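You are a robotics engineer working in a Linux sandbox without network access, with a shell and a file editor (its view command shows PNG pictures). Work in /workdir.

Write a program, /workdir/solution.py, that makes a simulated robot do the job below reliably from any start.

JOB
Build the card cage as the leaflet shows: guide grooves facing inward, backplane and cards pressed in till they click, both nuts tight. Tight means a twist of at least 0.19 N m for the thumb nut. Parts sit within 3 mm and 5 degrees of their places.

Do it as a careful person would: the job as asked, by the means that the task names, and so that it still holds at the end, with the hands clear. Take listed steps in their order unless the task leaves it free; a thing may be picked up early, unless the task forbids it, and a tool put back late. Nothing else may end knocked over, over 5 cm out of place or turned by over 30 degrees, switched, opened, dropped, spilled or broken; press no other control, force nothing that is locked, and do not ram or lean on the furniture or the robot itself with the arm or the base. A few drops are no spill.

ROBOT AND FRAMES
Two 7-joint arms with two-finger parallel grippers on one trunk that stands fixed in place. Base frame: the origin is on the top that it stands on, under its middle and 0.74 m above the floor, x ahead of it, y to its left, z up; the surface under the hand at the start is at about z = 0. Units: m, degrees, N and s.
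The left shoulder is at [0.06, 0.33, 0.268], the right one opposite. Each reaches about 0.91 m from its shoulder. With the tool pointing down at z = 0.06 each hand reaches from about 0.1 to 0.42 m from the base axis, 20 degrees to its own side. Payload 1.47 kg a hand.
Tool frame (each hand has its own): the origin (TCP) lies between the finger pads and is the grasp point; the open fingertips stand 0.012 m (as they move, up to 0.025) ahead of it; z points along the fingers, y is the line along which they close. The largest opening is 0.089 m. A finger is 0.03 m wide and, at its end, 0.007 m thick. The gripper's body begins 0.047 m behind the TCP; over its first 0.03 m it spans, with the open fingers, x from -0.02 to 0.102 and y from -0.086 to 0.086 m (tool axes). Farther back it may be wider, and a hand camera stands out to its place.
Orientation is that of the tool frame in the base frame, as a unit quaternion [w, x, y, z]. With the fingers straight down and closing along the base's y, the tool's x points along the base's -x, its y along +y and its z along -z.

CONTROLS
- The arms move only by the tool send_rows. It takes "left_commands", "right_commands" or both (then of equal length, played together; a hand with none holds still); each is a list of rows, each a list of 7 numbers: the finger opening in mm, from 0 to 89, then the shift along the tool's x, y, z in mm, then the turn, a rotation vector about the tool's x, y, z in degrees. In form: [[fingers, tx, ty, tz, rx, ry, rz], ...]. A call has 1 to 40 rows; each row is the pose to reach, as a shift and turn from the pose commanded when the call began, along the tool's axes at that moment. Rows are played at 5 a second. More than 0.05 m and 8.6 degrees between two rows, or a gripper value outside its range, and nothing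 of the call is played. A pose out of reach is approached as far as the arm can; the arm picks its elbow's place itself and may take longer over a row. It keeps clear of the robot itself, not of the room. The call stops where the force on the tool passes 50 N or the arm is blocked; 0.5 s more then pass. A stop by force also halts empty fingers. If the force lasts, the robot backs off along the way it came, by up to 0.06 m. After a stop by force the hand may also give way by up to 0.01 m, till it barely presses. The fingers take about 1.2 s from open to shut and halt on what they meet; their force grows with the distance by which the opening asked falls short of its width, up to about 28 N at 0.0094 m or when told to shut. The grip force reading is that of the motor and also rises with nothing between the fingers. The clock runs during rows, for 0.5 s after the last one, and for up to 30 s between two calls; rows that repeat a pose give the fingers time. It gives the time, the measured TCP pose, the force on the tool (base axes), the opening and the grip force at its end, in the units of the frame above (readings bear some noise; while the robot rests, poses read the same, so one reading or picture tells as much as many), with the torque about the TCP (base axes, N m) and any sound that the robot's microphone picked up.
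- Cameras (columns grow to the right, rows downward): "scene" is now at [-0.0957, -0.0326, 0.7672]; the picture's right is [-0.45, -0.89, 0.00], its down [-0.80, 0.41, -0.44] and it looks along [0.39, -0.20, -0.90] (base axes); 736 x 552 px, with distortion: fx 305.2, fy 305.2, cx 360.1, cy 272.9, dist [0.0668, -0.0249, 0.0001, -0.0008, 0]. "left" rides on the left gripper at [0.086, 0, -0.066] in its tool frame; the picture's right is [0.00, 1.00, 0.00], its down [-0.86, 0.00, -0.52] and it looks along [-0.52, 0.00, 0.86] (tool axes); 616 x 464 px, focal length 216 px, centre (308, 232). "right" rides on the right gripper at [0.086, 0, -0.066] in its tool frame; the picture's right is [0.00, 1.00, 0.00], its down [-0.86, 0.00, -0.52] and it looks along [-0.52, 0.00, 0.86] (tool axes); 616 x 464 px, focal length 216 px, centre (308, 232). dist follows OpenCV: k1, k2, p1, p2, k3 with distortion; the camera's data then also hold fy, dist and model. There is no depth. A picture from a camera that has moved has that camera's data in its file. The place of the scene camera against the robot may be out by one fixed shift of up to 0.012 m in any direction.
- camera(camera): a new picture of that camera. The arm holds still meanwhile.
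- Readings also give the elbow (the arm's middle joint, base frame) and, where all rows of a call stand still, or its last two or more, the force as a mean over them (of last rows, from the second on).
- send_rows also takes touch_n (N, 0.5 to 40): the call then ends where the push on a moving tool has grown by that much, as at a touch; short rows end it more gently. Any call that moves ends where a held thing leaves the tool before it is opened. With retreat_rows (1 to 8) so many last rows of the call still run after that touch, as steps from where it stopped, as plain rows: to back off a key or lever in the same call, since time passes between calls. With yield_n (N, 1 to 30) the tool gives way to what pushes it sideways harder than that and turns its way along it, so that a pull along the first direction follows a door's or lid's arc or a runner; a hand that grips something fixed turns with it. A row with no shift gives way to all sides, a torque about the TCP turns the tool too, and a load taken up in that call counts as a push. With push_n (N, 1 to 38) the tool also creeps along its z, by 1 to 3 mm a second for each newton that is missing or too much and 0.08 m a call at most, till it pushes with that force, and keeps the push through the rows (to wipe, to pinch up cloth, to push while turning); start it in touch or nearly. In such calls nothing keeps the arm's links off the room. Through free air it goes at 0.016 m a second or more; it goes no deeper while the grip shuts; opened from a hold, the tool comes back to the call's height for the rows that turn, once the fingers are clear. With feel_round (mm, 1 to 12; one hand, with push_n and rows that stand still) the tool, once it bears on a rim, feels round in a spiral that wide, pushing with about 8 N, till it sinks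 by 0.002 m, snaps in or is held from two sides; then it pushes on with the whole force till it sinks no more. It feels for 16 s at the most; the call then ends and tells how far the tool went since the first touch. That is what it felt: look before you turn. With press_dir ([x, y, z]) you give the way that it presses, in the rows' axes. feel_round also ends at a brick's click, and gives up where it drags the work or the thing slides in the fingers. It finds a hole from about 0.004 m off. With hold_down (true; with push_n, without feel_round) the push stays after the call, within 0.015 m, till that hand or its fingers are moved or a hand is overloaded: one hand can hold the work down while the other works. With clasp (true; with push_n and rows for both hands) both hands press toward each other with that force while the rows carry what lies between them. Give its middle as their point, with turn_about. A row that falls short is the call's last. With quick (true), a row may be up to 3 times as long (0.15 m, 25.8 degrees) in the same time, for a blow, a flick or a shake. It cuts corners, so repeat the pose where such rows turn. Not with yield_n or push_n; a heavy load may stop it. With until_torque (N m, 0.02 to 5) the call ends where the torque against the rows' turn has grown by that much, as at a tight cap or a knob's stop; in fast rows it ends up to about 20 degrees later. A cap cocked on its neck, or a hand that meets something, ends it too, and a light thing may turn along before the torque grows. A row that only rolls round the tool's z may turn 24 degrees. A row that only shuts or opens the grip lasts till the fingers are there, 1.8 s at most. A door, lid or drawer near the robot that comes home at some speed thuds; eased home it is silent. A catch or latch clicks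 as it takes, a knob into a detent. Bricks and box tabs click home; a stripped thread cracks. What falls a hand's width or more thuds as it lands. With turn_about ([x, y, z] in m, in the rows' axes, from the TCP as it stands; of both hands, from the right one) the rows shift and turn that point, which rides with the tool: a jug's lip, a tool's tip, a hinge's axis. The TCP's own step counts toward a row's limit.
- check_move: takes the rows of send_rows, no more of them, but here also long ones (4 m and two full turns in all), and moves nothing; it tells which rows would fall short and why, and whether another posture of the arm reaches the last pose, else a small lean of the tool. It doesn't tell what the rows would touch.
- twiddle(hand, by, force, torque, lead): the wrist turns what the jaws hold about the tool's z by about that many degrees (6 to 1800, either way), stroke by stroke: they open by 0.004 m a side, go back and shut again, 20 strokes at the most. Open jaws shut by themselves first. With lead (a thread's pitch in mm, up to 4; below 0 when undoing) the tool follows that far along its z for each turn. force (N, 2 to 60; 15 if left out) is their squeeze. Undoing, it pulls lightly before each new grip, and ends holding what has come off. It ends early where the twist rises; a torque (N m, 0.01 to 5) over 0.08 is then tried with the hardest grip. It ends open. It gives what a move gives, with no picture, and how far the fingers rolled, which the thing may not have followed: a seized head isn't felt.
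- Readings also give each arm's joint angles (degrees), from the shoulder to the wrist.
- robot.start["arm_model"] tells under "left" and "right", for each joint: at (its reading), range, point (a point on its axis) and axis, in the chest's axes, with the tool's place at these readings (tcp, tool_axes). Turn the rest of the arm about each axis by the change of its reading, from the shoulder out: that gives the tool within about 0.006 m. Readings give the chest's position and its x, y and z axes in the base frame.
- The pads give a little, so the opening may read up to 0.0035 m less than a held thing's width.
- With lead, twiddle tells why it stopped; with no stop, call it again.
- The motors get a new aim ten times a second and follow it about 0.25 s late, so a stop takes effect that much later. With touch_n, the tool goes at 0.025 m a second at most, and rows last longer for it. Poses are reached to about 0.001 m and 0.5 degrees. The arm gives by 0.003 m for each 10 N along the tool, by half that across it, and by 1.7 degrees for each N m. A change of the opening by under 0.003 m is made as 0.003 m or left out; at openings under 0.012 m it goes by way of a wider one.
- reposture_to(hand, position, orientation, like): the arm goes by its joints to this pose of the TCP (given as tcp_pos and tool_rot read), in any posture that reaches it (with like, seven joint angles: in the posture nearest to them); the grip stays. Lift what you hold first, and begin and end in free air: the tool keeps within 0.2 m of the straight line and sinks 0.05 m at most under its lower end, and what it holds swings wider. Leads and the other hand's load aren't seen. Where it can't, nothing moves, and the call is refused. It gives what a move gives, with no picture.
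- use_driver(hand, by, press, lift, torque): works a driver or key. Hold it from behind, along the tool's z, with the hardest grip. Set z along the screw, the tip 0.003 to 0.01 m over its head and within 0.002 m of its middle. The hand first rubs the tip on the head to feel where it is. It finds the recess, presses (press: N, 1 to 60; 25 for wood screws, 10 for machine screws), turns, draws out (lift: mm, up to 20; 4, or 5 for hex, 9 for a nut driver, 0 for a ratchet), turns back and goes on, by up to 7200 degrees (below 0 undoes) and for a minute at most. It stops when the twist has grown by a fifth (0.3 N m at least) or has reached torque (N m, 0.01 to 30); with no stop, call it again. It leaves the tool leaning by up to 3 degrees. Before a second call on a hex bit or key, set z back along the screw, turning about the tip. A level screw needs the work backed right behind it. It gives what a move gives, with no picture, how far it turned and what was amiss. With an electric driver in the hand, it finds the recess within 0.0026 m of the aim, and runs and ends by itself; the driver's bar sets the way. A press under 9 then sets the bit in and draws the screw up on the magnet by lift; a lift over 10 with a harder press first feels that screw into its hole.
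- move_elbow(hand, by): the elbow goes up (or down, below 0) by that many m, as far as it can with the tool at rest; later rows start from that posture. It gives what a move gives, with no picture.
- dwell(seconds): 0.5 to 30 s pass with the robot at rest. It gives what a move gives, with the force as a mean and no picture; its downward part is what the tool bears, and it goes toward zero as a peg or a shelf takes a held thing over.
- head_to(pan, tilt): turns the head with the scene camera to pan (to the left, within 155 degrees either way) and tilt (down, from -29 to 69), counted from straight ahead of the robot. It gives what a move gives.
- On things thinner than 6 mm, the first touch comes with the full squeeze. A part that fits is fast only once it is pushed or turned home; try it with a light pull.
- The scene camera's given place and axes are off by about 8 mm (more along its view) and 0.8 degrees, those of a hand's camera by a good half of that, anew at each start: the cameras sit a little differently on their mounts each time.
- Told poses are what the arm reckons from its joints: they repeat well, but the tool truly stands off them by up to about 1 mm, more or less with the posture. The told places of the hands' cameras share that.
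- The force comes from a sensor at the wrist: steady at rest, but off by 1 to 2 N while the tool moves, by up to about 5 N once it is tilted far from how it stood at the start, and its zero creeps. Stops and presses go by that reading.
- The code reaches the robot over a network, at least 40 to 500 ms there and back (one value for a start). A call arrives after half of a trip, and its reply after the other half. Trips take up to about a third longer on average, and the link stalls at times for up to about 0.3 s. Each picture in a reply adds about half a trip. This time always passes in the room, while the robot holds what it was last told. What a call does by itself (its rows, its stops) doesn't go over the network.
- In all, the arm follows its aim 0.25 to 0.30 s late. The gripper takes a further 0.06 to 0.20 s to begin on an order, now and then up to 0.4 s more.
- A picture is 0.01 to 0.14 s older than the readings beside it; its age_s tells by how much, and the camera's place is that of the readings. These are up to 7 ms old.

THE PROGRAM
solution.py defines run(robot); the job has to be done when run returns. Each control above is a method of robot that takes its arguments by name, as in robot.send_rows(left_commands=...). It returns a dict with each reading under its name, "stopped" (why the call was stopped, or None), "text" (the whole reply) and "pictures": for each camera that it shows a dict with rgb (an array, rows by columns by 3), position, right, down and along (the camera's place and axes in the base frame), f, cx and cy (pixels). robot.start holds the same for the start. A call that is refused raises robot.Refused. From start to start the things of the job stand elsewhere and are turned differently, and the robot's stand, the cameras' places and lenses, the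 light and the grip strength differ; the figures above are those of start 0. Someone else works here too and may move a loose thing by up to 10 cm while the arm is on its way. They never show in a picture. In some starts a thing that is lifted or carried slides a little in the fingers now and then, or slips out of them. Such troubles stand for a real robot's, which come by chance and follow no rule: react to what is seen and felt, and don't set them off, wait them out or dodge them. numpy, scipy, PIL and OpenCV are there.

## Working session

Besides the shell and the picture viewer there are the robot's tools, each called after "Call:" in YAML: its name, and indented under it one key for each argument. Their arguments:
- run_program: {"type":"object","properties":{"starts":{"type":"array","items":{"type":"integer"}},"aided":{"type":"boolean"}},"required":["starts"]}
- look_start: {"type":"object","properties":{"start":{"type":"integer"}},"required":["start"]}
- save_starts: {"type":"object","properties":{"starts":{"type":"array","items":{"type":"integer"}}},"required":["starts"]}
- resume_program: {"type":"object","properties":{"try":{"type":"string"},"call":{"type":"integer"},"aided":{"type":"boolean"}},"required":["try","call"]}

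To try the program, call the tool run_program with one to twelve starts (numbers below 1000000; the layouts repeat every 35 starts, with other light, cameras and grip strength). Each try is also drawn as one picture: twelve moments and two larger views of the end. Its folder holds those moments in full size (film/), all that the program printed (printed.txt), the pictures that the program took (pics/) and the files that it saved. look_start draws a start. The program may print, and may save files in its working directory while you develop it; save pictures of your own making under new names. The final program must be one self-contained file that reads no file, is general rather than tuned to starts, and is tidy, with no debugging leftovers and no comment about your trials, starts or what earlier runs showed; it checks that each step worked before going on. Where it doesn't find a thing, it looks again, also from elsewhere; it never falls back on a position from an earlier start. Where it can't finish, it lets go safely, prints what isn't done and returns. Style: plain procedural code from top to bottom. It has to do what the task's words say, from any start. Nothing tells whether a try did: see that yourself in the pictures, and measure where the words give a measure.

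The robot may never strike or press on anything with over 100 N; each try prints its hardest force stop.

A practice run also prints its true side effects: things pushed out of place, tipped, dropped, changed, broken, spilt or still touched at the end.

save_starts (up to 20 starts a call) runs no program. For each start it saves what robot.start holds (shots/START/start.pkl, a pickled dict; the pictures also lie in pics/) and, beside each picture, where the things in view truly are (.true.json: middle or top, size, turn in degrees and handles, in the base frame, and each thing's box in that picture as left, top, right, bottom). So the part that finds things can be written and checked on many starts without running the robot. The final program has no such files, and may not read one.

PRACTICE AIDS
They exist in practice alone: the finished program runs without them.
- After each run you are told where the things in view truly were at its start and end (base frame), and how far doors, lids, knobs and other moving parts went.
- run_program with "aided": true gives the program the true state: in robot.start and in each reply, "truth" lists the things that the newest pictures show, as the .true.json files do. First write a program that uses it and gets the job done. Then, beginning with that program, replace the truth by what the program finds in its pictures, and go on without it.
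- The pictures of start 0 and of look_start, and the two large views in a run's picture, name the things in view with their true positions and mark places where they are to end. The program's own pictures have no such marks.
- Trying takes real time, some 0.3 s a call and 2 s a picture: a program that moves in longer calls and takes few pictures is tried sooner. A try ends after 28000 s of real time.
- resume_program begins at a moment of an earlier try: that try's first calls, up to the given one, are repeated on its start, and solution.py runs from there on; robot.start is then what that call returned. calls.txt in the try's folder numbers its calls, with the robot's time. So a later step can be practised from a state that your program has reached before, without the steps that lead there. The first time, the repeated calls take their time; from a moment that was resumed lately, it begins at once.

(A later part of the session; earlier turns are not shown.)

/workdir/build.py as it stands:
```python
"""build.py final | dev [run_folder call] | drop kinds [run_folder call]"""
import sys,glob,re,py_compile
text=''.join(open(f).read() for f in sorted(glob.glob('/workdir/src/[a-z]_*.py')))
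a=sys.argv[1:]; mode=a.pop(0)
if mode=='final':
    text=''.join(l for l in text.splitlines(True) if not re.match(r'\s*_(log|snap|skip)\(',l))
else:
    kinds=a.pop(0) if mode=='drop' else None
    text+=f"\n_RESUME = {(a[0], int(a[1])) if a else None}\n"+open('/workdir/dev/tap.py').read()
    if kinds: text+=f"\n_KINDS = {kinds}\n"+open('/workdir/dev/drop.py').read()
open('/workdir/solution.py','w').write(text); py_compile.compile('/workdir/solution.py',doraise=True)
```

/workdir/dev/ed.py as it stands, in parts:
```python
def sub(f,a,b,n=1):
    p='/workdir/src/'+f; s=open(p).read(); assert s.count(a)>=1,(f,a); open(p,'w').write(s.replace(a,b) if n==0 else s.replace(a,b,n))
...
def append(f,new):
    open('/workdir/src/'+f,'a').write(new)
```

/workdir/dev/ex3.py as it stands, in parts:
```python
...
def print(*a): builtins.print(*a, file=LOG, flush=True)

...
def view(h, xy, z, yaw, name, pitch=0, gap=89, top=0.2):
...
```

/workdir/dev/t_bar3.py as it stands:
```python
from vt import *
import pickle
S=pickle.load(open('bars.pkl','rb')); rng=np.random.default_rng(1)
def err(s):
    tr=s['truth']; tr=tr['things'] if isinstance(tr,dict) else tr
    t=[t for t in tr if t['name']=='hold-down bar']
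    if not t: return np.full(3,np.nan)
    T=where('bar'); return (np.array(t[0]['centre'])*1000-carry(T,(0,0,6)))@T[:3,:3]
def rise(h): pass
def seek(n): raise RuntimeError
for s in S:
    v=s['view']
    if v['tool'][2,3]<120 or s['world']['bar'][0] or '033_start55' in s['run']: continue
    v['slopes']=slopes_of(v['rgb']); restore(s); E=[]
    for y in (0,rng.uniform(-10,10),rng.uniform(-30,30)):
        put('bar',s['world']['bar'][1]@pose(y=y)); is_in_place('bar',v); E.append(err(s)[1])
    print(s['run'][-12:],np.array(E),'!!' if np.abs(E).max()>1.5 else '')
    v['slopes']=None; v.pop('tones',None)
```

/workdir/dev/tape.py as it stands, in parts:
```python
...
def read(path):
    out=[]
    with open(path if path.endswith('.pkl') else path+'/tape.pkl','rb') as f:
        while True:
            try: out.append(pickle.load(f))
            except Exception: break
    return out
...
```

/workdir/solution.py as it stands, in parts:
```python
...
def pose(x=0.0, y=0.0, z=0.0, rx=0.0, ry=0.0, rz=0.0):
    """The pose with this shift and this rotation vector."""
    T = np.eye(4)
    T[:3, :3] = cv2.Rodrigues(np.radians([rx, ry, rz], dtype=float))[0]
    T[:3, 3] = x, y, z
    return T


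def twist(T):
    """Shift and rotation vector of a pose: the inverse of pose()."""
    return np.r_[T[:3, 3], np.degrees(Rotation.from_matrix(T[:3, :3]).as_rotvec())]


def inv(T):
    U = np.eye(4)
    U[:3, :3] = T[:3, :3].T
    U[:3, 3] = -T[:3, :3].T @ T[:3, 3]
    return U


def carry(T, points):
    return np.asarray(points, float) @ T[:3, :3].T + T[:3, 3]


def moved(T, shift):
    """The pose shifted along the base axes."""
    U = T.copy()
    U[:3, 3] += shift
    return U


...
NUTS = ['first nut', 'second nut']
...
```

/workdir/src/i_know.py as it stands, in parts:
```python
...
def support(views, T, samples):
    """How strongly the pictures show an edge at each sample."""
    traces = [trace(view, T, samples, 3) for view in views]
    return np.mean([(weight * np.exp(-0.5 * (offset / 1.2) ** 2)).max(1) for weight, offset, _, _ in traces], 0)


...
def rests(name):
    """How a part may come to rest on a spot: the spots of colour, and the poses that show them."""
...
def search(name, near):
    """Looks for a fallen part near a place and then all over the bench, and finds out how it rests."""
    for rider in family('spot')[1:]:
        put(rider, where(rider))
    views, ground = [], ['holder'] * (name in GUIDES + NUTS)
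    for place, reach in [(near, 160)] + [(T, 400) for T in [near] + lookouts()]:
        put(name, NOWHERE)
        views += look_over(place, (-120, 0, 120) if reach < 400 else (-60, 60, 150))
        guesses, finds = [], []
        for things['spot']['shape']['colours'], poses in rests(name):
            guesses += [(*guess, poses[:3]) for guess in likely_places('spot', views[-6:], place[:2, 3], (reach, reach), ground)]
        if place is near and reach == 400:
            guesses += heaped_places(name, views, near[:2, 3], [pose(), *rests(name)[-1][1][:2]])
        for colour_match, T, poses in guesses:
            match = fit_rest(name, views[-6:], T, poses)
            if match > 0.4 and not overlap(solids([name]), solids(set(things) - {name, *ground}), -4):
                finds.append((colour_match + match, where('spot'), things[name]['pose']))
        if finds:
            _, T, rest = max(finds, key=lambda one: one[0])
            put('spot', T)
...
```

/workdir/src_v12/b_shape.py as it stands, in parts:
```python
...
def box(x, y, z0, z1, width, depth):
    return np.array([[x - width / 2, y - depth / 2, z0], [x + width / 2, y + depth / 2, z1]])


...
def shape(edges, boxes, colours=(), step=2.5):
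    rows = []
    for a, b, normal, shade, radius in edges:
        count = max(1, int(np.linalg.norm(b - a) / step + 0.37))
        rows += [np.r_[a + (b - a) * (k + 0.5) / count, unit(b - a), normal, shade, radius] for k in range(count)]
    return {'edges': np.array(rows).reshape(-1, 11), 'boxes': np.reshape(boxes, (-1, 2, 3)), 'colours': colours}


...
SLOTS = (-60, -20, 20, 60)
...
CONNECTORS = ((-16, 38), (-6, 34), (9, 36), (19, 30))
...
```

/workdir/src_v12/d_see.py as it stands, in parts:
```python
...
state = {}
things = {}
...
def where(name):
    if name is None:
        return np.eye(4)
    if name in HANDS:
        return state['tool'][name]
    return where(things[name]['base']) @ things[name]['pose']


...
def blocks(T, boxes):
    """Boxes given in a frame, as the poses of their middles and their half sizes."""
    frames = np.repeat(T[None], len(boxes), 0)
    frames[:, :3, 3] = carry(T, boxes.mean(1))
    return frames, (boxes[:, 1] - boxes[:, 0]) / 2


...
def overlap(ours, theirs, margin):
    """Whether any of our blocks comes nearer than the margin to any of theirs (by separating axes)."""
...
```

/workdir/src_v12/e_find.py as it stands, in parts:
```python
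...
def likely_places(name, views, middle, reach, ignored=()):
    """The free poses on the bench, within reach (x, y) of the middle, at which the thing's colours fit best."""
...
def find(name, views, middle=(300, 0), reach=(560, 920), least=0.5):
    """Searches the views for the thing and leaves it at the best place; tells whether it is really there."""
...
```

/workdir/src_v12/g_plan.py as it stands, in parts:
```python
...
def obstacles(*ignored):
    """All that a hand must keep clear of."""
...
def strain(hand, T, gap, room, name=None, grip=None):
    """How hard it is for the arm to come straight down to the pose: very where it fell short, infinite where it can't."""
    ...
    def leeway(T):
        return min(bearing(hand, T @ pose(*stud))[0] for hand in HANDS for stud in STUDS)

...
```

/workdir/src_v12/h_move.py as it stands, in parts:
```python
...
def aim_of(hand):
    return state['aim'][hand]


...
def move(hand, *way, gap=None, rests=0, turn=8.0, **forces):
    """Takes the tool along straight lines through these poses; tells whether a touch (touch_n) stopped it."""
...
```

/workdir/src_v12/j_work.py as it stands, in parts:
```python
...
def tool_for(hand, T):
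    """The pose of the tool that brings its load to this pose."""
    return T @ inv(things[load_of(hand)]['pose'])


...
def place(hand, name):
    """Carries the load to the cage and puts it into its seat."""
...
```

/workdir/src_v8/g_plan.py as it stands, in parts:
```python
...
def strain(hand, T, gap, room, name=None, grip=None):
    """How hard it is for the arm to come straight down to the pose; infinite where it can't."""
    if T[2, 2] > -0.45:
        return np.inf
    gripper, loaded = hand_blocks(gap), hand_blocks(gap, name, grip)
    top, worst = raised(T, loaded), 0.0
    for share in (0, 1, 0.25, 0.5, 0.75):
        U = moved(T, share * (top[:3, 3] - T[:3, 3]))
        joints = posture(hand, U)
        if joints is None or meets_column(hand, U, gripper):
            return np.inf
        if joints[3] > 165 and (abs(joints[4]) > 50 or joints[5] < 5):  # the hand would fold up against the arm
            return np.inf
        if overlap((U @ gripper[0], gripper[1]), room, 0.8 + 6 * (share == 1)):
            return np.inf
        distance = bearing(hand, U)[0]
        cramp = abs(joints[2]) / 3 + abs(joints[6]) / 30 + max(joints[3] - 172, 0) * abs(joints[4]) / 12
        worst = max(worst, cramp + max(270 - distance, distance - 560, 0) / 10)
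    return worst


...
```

```bash
cd /workdir && grep -n -A60 "DROPPED" runs/041_start100/log.txt | grep -vE "repo|send" | cut -c1-150 | head -50; cat dev/t_heap.py; ls runs/041_start100/pics | tail -30 | tr '\n' ' '
```

```text
331:DROPPED red card 0.5 [-36.66  90.31 145.7   -0.13   0.2   30.9 ]
332-TROUBLE red card practice drop 
334-LOST red card [ 547.74 -269.29  145.61    0.13    0.23  -92.06]
337-  [215] camera right 
339-  [217] camera right 
341-  [219] camera right 
342-   refit rack 0.76 [ 0.26 -0.11 -0.38 -0.    0.    0.02] 
343-   refit rack 0.79 [-0.11  0.37  0.38  0.   -0.   -0.01] 
344-   refit rack 0.68 [-0.18 -0.02  0.34 -0.    0.    0.06] 
345-   locate red card rack 0.34 [-0.59  1.43 -0.12 -1.74 -1.15  0.27] TRUE-EST [-135.1   58.5    4.2] yaw 32.7 tilt 91
346-   locate red card rack 0.35 [-0.    2.76 -6.51 -0.88  0.06  0.75] TRUE-EST [-136.3   59.     6.9] yaw 32.2 tilt 91
347-   locate red card rack 0.41 [ -4.05   1.27 -44.14  -0.25  -4.01  -4.08] TRUE-EST [-130.    49.7   53.2] yaw 37.0 tilt 91
349-  [221] camera right 
351-  [223] camera right 
353-  [225] camera right 
354-   refit cage 0.83 [ 0.02 -0.11  0.33 -0.   -0.    0.07] TRUE-EST [ 0.6 -0.7 -0.2] yaw -0.1 tilt 0
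355-   refit cage 0.71 [-0.22 -0.1  -0.97 -0.    0.    0.03] TRUE-EST [ 0.8 -0.6  0.7] yaw -0.1 tilt 0
356-   refit cage 0.71 [ 0.06 -0.19  1.15  0.    0.   -0.03] TRUE-EST [ 0.8 -0.4 -0.4] yaw -0.1 tilt 0
357-   locate red card cage 0.37 [ 1.37  1.32 -0.96 -2.26  1.77  0.99] TRUE-EST [ 15.1  97.4 -11.6] yaw 109.9 tilt 91
358-   locate red card cage 0.37 [ 1.21 -0.07 -2.83 -3.65  1.77  1.28] TRUE-EST [15.7 97.7 -7.3] yaw 109.6 tilt 91
359-   locate red card cage 0.4 [ 0.96  0.35 -1.9  -3.76  1.93  1.49] TRUE-EST [16.2 97.2 -8. ] yaw 109.4 tilt 91
361-  [227] camera right 
363-  [229] camera right 
365-  [231] camera right 
366-   rest red card [0.24 0.21 0.21 0.15] [ 571.74 -285.29   70.  ]
368-  [233] camera right 
370-  [235] camera right 
372-  [237] camera right 
373-   rest red card [0.3  0.14] [ 547.73 -298.9    -0.75]
374-   rest red card [0.29 0.21] [ 559.15 -268.    160.59]
375-   rest red card [0.27 0.01] [ 547.59 -272.61  -12.83]
376-   rest red card [0.29 0.22] [ 548.96 -266.45  164.54]
377-   rest red card [0.3 0.2] [ 558.7  -273.25  -10.86]
378-   rest red card [0.25 0.2 ] [ 553.58 -305.51  -15.19]
379-   rest red card [0.28 0.22] [ 557.79 -259.55  -24.29]
380-   rest red card [0.3  0.22] [ 564.17 -246.56  -24.85]
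381-   rest red card [0.32 0.09] [ 557.79 -294.66    1.1 ]
382-   rest red card [0.29 0.19] [ 564.83 -261.74  162.93]
384-  [239] camera right 
386-  [241] camera right 
388-  [243] camera right 
390-  [245] camera right 
import sys; sys.path.insert(0,'/workdir/dev')
from vt import *
def setup(run,lo,hi,name):
    S=shots_of('/workdir/runs/'+run,lambda k,r:lo<=k<=hi)
    snaps=sorted(glob.glob(f'/workdir/runs/{run}/snap_*.pkl'),key=lambda f:int(f.split('_')[-1][:-4]))
    st,th=pickle.load(open([f for f in snaps if int(f.split('_')[-1][:-4])<lo][-1],'rb')); list_things(); state.update(st)
    for k,t in th.items(): things[k].update(t)
    restore(S[-1]); put(name,NOWHERE)
    return S
if __name__=='__main__':
    run,lo,hi,name=sys.argv[1],int(sys.argv[2]),int(sys.argv[3]),sys.argv[4]
    S=setup(run,lo,hi,name); views=[s['view'] for s in S]; print(len(views))
    t=time.time(); P=heaped_places(name,views,views[0]['tool'][:2,3],[pose()]+rests(name)[-1][1][:2]); print(time.time()-t)
    R=[]
    for m,T,poses in P:
        e=fit_rest(name,views,T,poses); print(round(m,2),twist(T@poses[0]),'->',round(e,2),twist(where(name)),carry(where(name),(0,0,48.5))); R.append((m+e,where(name)))
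    print(time.time()-t)
    put(name,max(R,key=lambda r:r[0])[1])
    cv2.imwrite('/tmp/h.png',stack([[crop(v,draw(v,[name],3),3,25) for v in views[:3]],[crop(v,draw(v,[name],3),3,25) for v in views[3:6]]]))
289_right.json 289_right.png 291_right.json 291_right.png 293_right.json 293_right.png 300_left.json 300_left.png 303_left.json 303_left.png 305_left.json 305_left.png 307_left.json 307_left.png 309_left.json 309_left.png 311_left.json 311_left.png 319_right.json 319_right.png 321_right.json 321_right.png 323_right.json 323_right.png 325_right.json 325_right.png 327_right.json 327_right.png 330_right.json 330_right.png 
```

```bash
cd /workdir && python3 dev/t_heap.py 041_start100 226 237 'red card' 2>&1 | cut -c1-200 && python3 - <<'EOF'
import cv2
im=cv2.imread('/tmp/h.png'); print(im.shape)
s=min(1,1100/im.shape[1]); cv2.imwrite('/tmp/h.png',cv2.resize(im,None,fx=s,fy=s,interpolation=cv2.INTER_AREA))
EOF
```

```text
6
2.919312000274658
0.93 [ 560.85 -275.13  -14.08   -2.43    3.9   -19.05] -> 0.28 [ 566.75 -282.53    0.06   -0.03   -0.04  -20.89] [ 566.72 -282.5    48.56]
0.92 [ 560.08 -277.37   -8.69    7.41    1.9   160.72] -> 0.27 [ 567.22 -282.17    0.44    0.16   -0.06  158.37] [ 567.31 -282.22   48.94]
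0.91 [ 560.28 -265.25   -3.15   11.07  -12.08  157.81] -> 0.27 [ 539.41 -257.07    0.22   -0.08   -0.27  162.79] [ 539.34 -257.22   48.72]
0.91 [ 551.24 -276.74   -5.54   14.59   -3.7   175.42] -> 0.28 [ 535.46 -272.72    0.55    0.08   -0.03  170.28] [ 535.51 -272.74   49.05]
0.91 [ 560.65 -278.      3.54    9.4     0.02  160.26] -> 0.28 [ 567.31 -282.42    0.59    0.12   -0.06  158.8 ] [ 567.38 -282.47   49.09]
0.91 [ 560.45 -254.8   -10.4    14.28    8.3   -22.26] -> 0.28 [ 539.24 -258.34    0.34   -0.03   -0.09  -17.6 ] [ 539.17 -258.3    48.84]
0.9 [ 549.13 -273.63   -7.54   22.14   -0.54  163.8 ] -> 0.29 [ 535.39 -272.72    0.67    0.05   -0.04  169.79] [ 535.42 -272.75   49.17]
0.9 [ 553.72 -295.18    7.7   -29.69   13.04  -15.14] -> 0.27 [ 555.23 -312.48    0.17    0.3    -0.09  -21.52] [ 555.11 -312.71   48.67]
0.9 [ 549.05 -263.69   -3.35   16.32  -14.58  170.07] -> 0.25 [ 535.67 -270.41    0.64   -0.01   -0.46  169.74] [ 535.65 -270.67   49.14]
0.9 [ 550.13 -284.39   -0.03  -21.52   12.29   -2.83] -> 0.23 [ 533.6  -277.64    0.18   -0.07   -0.24   -7.17] [ 533.4  -277.57   48.68]
6.309725284576416
(759, 928, 3)
```

View /tmp/h.png

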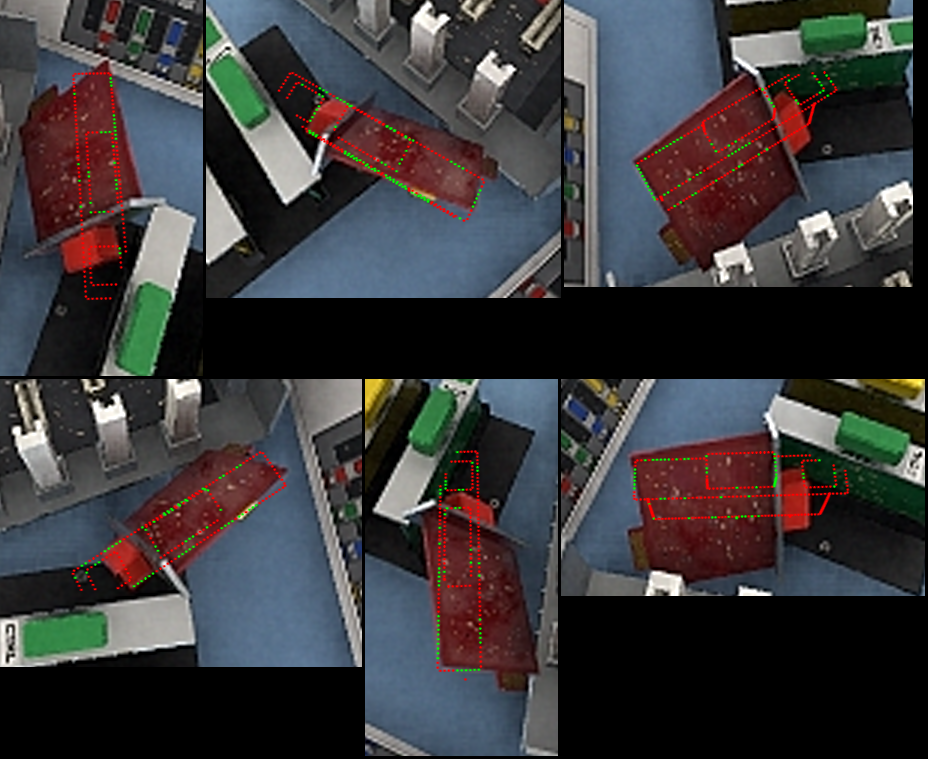

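```bash
cd /workdir && python3 build.py final && wc solution.py && awk 'length>120{print FILENAME": "FNR": "length": "$0}' solution.py; grep -nE "_log|_snap|_skip|_error|_tb|open\(|pickle|truth|/workdir" solution.py | grep -v is_open; python3 -m pyflakes solution.py 2>&1 | head; grep -n "#" solution.py | grep -v "^.*# -----" | cut -c1-170
```

```text
 1878 12016 87990 solution.py
solution.py: 169: 121:     light = np.array([(x + dx, y + dy) for x, (y, _) in zip(SLOTS, CONNECTORS) for dx in (-3, 3) for dy in (-10, 0, 10)])
solution.py: 263: 124:         boxes += [box(0, side * (half + 3.5), tip - 37, tip, 30, 7), box(0, side * (half + 10), tip - 55, tip - 30, 32, 20),
solution.py: 438: 124:         a, b = (-halves[:, k] - start[:, k]).astype(np.float32) / ray, (halves[:, k] - start[:, k]).astype(np.float32) / ray
solution.py: 449: 122:         rows.append(np.c_[carry(U, edges[:, :3]), edges[:, 3:6] @ U[:3, :3].T, edges[:, 6:9] @ U[:3, :3].T, edges[:, 9:]])
solution.py: 566: 123:     return np.max([cv2.inRange(view['tones'], np.array(low), np.array(high)) for low, high in ranges], 0) / np.float32(255)
solution.py: 827: 122:     """How hard it is for the arm to come straight down to the pose: very where it fell short, infinite where it can't."""
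solution.py: 909: 125:                 total = cost + take + give + 6 * (hand in state['parked']) + 12 * things[name]['tried'].count((hand, number))
solution.py: 936: 121:     """Whether a hand may come down here: by the trunk, or clear of the mat's border and of all that isn't of the kit."""
solution.py: 1008: 121:         choices = [(strain(hand, T @ grip, 32, obstacles()) + strain(hand, moved(T, shift) @ grip, 32, obstacles('cage'))
solution.py: 1010: 129:                    for shift in shifts if leeway(moved(T, shift)) > 156 and np.linalg.norm(T[:3, 3] + shift - state['home']) < 43
solution.py: 1103: 122:     rows = [[float(state['gap'][hand]), *twist(inv(start) @ T).tolist()] for T in path[len(way) > 0:] + path[-1:] * rests]
solution.py: 1283: 121:     missing = [name for name in ('rack', 'holder', 'cage', 'backplane', 'leaflet', 'bar', *NUTS) if not find(name, both)]
solution.py: 1327: 122:         gain = (support(views, where(name), samples) - support(views, best, samples))[telling].sum() / (telling.sum() + 8)
solution.py: 1446: 129:             guesses += [(*guess, poses[:3]) for guess in likely_places('spot', views[-6:], place[:2, 3], (reach, reach), ground)]
solution.py: 1584: 121:     steps = ((-1.6, 5, 5), (-1.6, -3, 5), (0.9, -3, 5), (0.9, -4, 2.5), (0.9, -6, 0), (0, -10, 0), (0, depth - entry, 0))
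solution.py: 1609: 122:         move(hand, moved(aim_of(hand), (0, 0, 4)), *[tool_for(hand, goal @ pose(z=entry + z)) for z in (11, 50)], rests=1)
python3.13: No module named pyflakes
71:# A shape has edges, which are fitted to pictures; boxes, which hide edges and must not be run into; and spots
72:# of colour, by which it is found. An edge is (start, end, normal of its face, shade, radius): shade +1 or -1
73:# tells that its face is the brighter (in red) or the darker side; with a radius it is a flank of a rod about that line.
133:# Each has its origin under its middle. The front of the cage, with the colour marks, is toward -y.
347:# Each thing has a shape and a pose; the pose counts from what it rides on: the bench (None), a thing or a hand.
542:# Ranges of brightness, warmth and greenness, as logarithms against the colour of the mat.
761:# For each kind of part, where it can be held: the place of the fingertips (x, y, z), the heading of the hand,
762:# the part's width there, and what speaks against that grip.
770:# For a part that lies on its side: the point (along the part, above the mat) for the edge of slanting fingertips,
771:# and the places along the part for upright fingers.
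837:        if joints[3] > 165 and (abs(joints[4]) > 50 or joints[5] < 5):  # the hand would fold up against the arm
1033:# Whatever goes amiss raises a RuntimeError, upon which the step is tried anew.
1214:SURE = 0.4  # the share of matched edges from which a thing counts as seen
1350:    if match < 0.55 or name == 'bar':  # the bar's long edges match even where it has been moved lengthwise
1486:# For each kind of part: how far above its seat it meets the cage; below which height it is caught and may be
1487:# pushed on; how far above the seat it is let down to; and below which height it counts as in.
1492:THREAD = 6.5  # how far above its seat a nut lies before it is turned
1544:    if name == 'bar':  # its ends hardly show from so near, so its lengthwise place stays as it was seen from above
```

```bash
cd /workdir && sed -n '263,265p;1008,1013p' solution.py && python3 - <<'EOF'
import sys; sys.path.insert(0,'dev')
from ed import *
sub('b_shape.py',"""    light = np.array([(x + dx, y + dy) for x, (y, _) in zip(SLOTS, CONNECTORS) for dx in (-3, 3) for dy in (-10, 0, 10)])
""","""    light = np.array([(x + dx, y + dy) for x, (y, _) in zip(SLOTS, CONNECTORS)
                      for dx in (-3, 3) for dy in (-10, 0, 10)])
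""")
sub('b_shape.py',"""tip - 37, tip, 30, 7), box(0, side * (half + 10), tip - 55, tip - 30, 32, 20),
""","""tip - 37, tip, 30, 7),
                  box(0, side * (half + 10), tip - 55, tip - 30, 32, 20),
""")
sub('d_see.py',"""        a, b = (-halves[:, k] - start[:, k]).astype(np.float32) / ray, (halves[:, k] - start[:, k]).astype(np.float32) / ray
""","""        a, b = ((side * halves[:, k] - start[:, k]).astype(np.float32) / ray for side in (-1, 1))
""")
sub('d_see.py',"""        rows.append(np.c_[carry(U, edges[:, :3]), edges[:, 3:6] @ U[:3, :3].T, edges[:, 6:9] @ U[:3, :3].T, edges[:, 9:]])
""","""        turn = U[:3, :3].T
        rows.append(np.c_[carry(U, edges[:, :3]), edges[:, 3:6] @ turn, edges[:, 6:9] @ turn, edges[:, 9:]])
""")
sub('e_find.py',"""    return np.max([cv2.inRange(view['tones'], np.array(low), np.array(high)) for low, high in ranges], 0) / np.float32(255)
""","""    masks = [cv2.inRange(view['tones'], np.array(low), np.array(high)) for low, high in ranges]
    return np.max(masks, 0) / np.float32(255)
""")
sub('g_plan.py',"How hard it is for the arm to come straight down to the pose: very where it fell short, infinite where it can't.","How hard it is for the arm to come straight down to the pose; infinite where it can't.")
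sub('g_plan.py',"""                total = cost + take + give + 6 * (hand in state['parked']) + 12 * things[name]['tried'].count((hand, number))
""","""                tries = things[name]['tried'].count((hand, number))
                total = cost + take + give + 6 * (hand in state['parked']) + 12 * tries
""")
sub('g_plan.py',"by the trunk, or clear of the mat's border and of all that isn't of the kit.","by the trunk, or clear of the mat's border and of strange things.")
sub('g_plan.py',"""        choices = [(strain(hand, T @ grip, 32, obstacles()) + strain(hand, moved(T, shift) @ grip, 32, obstacles('cage'))
                    + 6 * (hand in state['parked']) - grip[1, 3] / 10, hand, grip, shift)
                   for shift in shifts if leeway(moved(T, shift)) > 156 and np.linalg.norm(T[:3, 3] + shift - state['home']) < 43
                   if not overlap(blocks(moved(T, shift), things['cage']['shape']['boxes']), others, 6)
                   for hand in HANDS for grip in grips]
""","""        shifts = [shift for shift in shifts
                  if leeway(moved(T, shift)) > 156 and np.linalg.norm(T[:3, 3] + shift - state['home']) < 43
                  and not overlap(blocks(moved(T, shift), things['cage']['shape']['boxes']), others, 6)]
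        choices = [(strain(hand, T @ grip, 32, obstacles())
                    + strain(hand, moved(T, shift) @ grip, 32, obstacles('cage'))
                    + 6 * (hand in state['parked']) - grip[1, 3] / 10, hand, grip, shift)
                   for shift in shifts for hand in HANDS for grip in grips]
""")
sub('h_move.py',"""    rows = [[float(state['gap'][hand]), *twist(inv(start) @ T).tolist()] for T in path[len(way) > 0:] + path[-1:] * rests]
""","""    stations = path[len(way) > 0:] + path[-1:] * rests
    rows = [[float(state['gap'][hand]), *twist(inv(start) @ T).tolist()] for T in stations]
""")
sub('i_know.py',"""    missing = [name for name in ('rack', 'holder', 'cage', 'backplane', 'leaflet', 'bar', *NUTS) if not find(name, both)]
""","""    wanted = ('rack', 'holder', 'cage', 'backplane', 'leaflet', 'bar', *NUTS)
    missing = [name for name in wanted if not find(name, both)]
""")
sub('i_know.py',"""        gain = (support(views, where(name), samples) - support(views, best, samples))[telling].sum() / (telling.sum() + 8)
""","""        gains = support(views, where(name), samples) - support(views, best, samples)
        gain = gains[telling].sum() / (telling.sum() + 8)
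""")
sub('i_know.py',"""        for things['spot']['shape']['colours'], poses in rests(name):
            guesses += [(*guess, poses[:3]) for guess in likely_places('spot', views[-6:], place[:2, 3], (reach, reach), ground)]
""","""        for colours, poses in rests(name):
            things['spot']['shape']['colours'] = colours
            places = likely_places('spot', views[-6:], place[:2, 3], (reach, reach), ground)
            guesses += [(*guess, poses[:3]) for guess in places]
""")
sub('j_work.py',"""    steps = ((-1.6, 5, 5), (-1.6, -3, 5), (0.9, -3, 5), (0.9, -4, 2.5), (0.9, -6, 0), (0, -10, 0), (0, depth - entry, 0))
""","""    steps = ((-1.6, 5, 5), (-1.6, -3, 5), (0.9, -3, 5), (0.9, -4, 2.5), (0.9, -6, 0), (0, -10, 0),
             (0, depth - entry, 0))
""")
sub('j_work.py',"""        move(hand, moved(aim_of(hand), (0, 0, 4)), *[tool_for(hand, goal @ pose(z=entry + z)) for z in (11, 50)], rests=1)
""","""        way_out = [tool_for(hand, goal @ pose(z=entry + z)) for z in (11, 50)]
        move(hand, moved(aim_of(hand), (0, 0, 4)), *way_out, rests=1)
""")
EOF
python3 build.py final && awk 'length>120{print FILENAME": "FNR": "length": "$0}' solution.py; python3 - <<'EOF'
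import ast,builtins,re
src=open('/workdir/solution.py').read(); t=ast.parse(src)
defs=[n.name for n in t.body if isinstance(n,ast.FunctionDef)]+[x.id for n in t.body if isinstance(n,ast.Assign) for y in n.targets for x in ast.walk(y) if isinstance(x,ast.Name)]
print('unused:',[d for d in defs if len(re.findall(r'\b'+d+r'\b',src))<2])
stored={n.id for n in ast.walk(t) if isinstance(n,ast.Name) and isinstance(n.ctx,ast.Store)}|{a.arg for n in ast.walk(t) if isinstance(n,ast.arguments) for a in n.args+n.kwonlyargs+[x for x in (n.vararg,n.kwarg) if x]}|{n.name for n in ast.walk(t) if isinstance(n,(ast.FunctionDef,ast.ExceptHandler))}|{(a.asname or a.name) for n in ast.walk(t) if isinstance(n,(ast.Import,ast.ImportFrom)) for a in n.names}
print('undefined:',{n.id for n in ast.walk(t) if isinstance(n,ast.Name)}-stored-set(dir(builtins)))
EOF
rm -rf src_v12 && cp -r src src_v12 && cd dev && python3 t_bar3.py | awk '/!!/{print} END{print NR}'; md5sum ../solution.py
```

```text
        boxes += [box(0, side * (half + 3.5), tip - 37, tip, 30, 7), box(0, side * (half + 10), tip - 55, tip - 30, 32, 20),
                  box(0, side * (half + 19), tip - 72, tip - 50, 32, 30)]
    return np.array(boxes)
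        choices = [(strain(hand, T @ grip, 32, obstacles()) + strain(hand, moved(T, shift) @ grip, 32, obstacles('cage'))
                    + 6 * (hand in state['parked']) - grip[1, 3] / 10, hand, grip, shift)
                   for shift in shifts if leeway(moved(T, shift)) > 156 and np.linalg.norm(T[:3, 3] + shift - state['home']) < 43
                   if not overlap(blocks(moved(T, shift), things['cage']['shape']['boxes']), others, 6)
                   for hand in HANDS for grip in grips]
        if any(choice[0] < np.inf for choice in choices):
unused: []
undefined: set()
/034_start79 [ 0.28  0.18 -2.25] !!
/036_start85 [ -0.62  -0.66 -12.13] !!
/036_start87 [-0.98  5.37 -1.1 ] !!
037_start101 [-0.23 -0.16  2.7 ] !!
50
ed2a8388722afe67fb3c3cb0cee51c3e  ../solution.py
```

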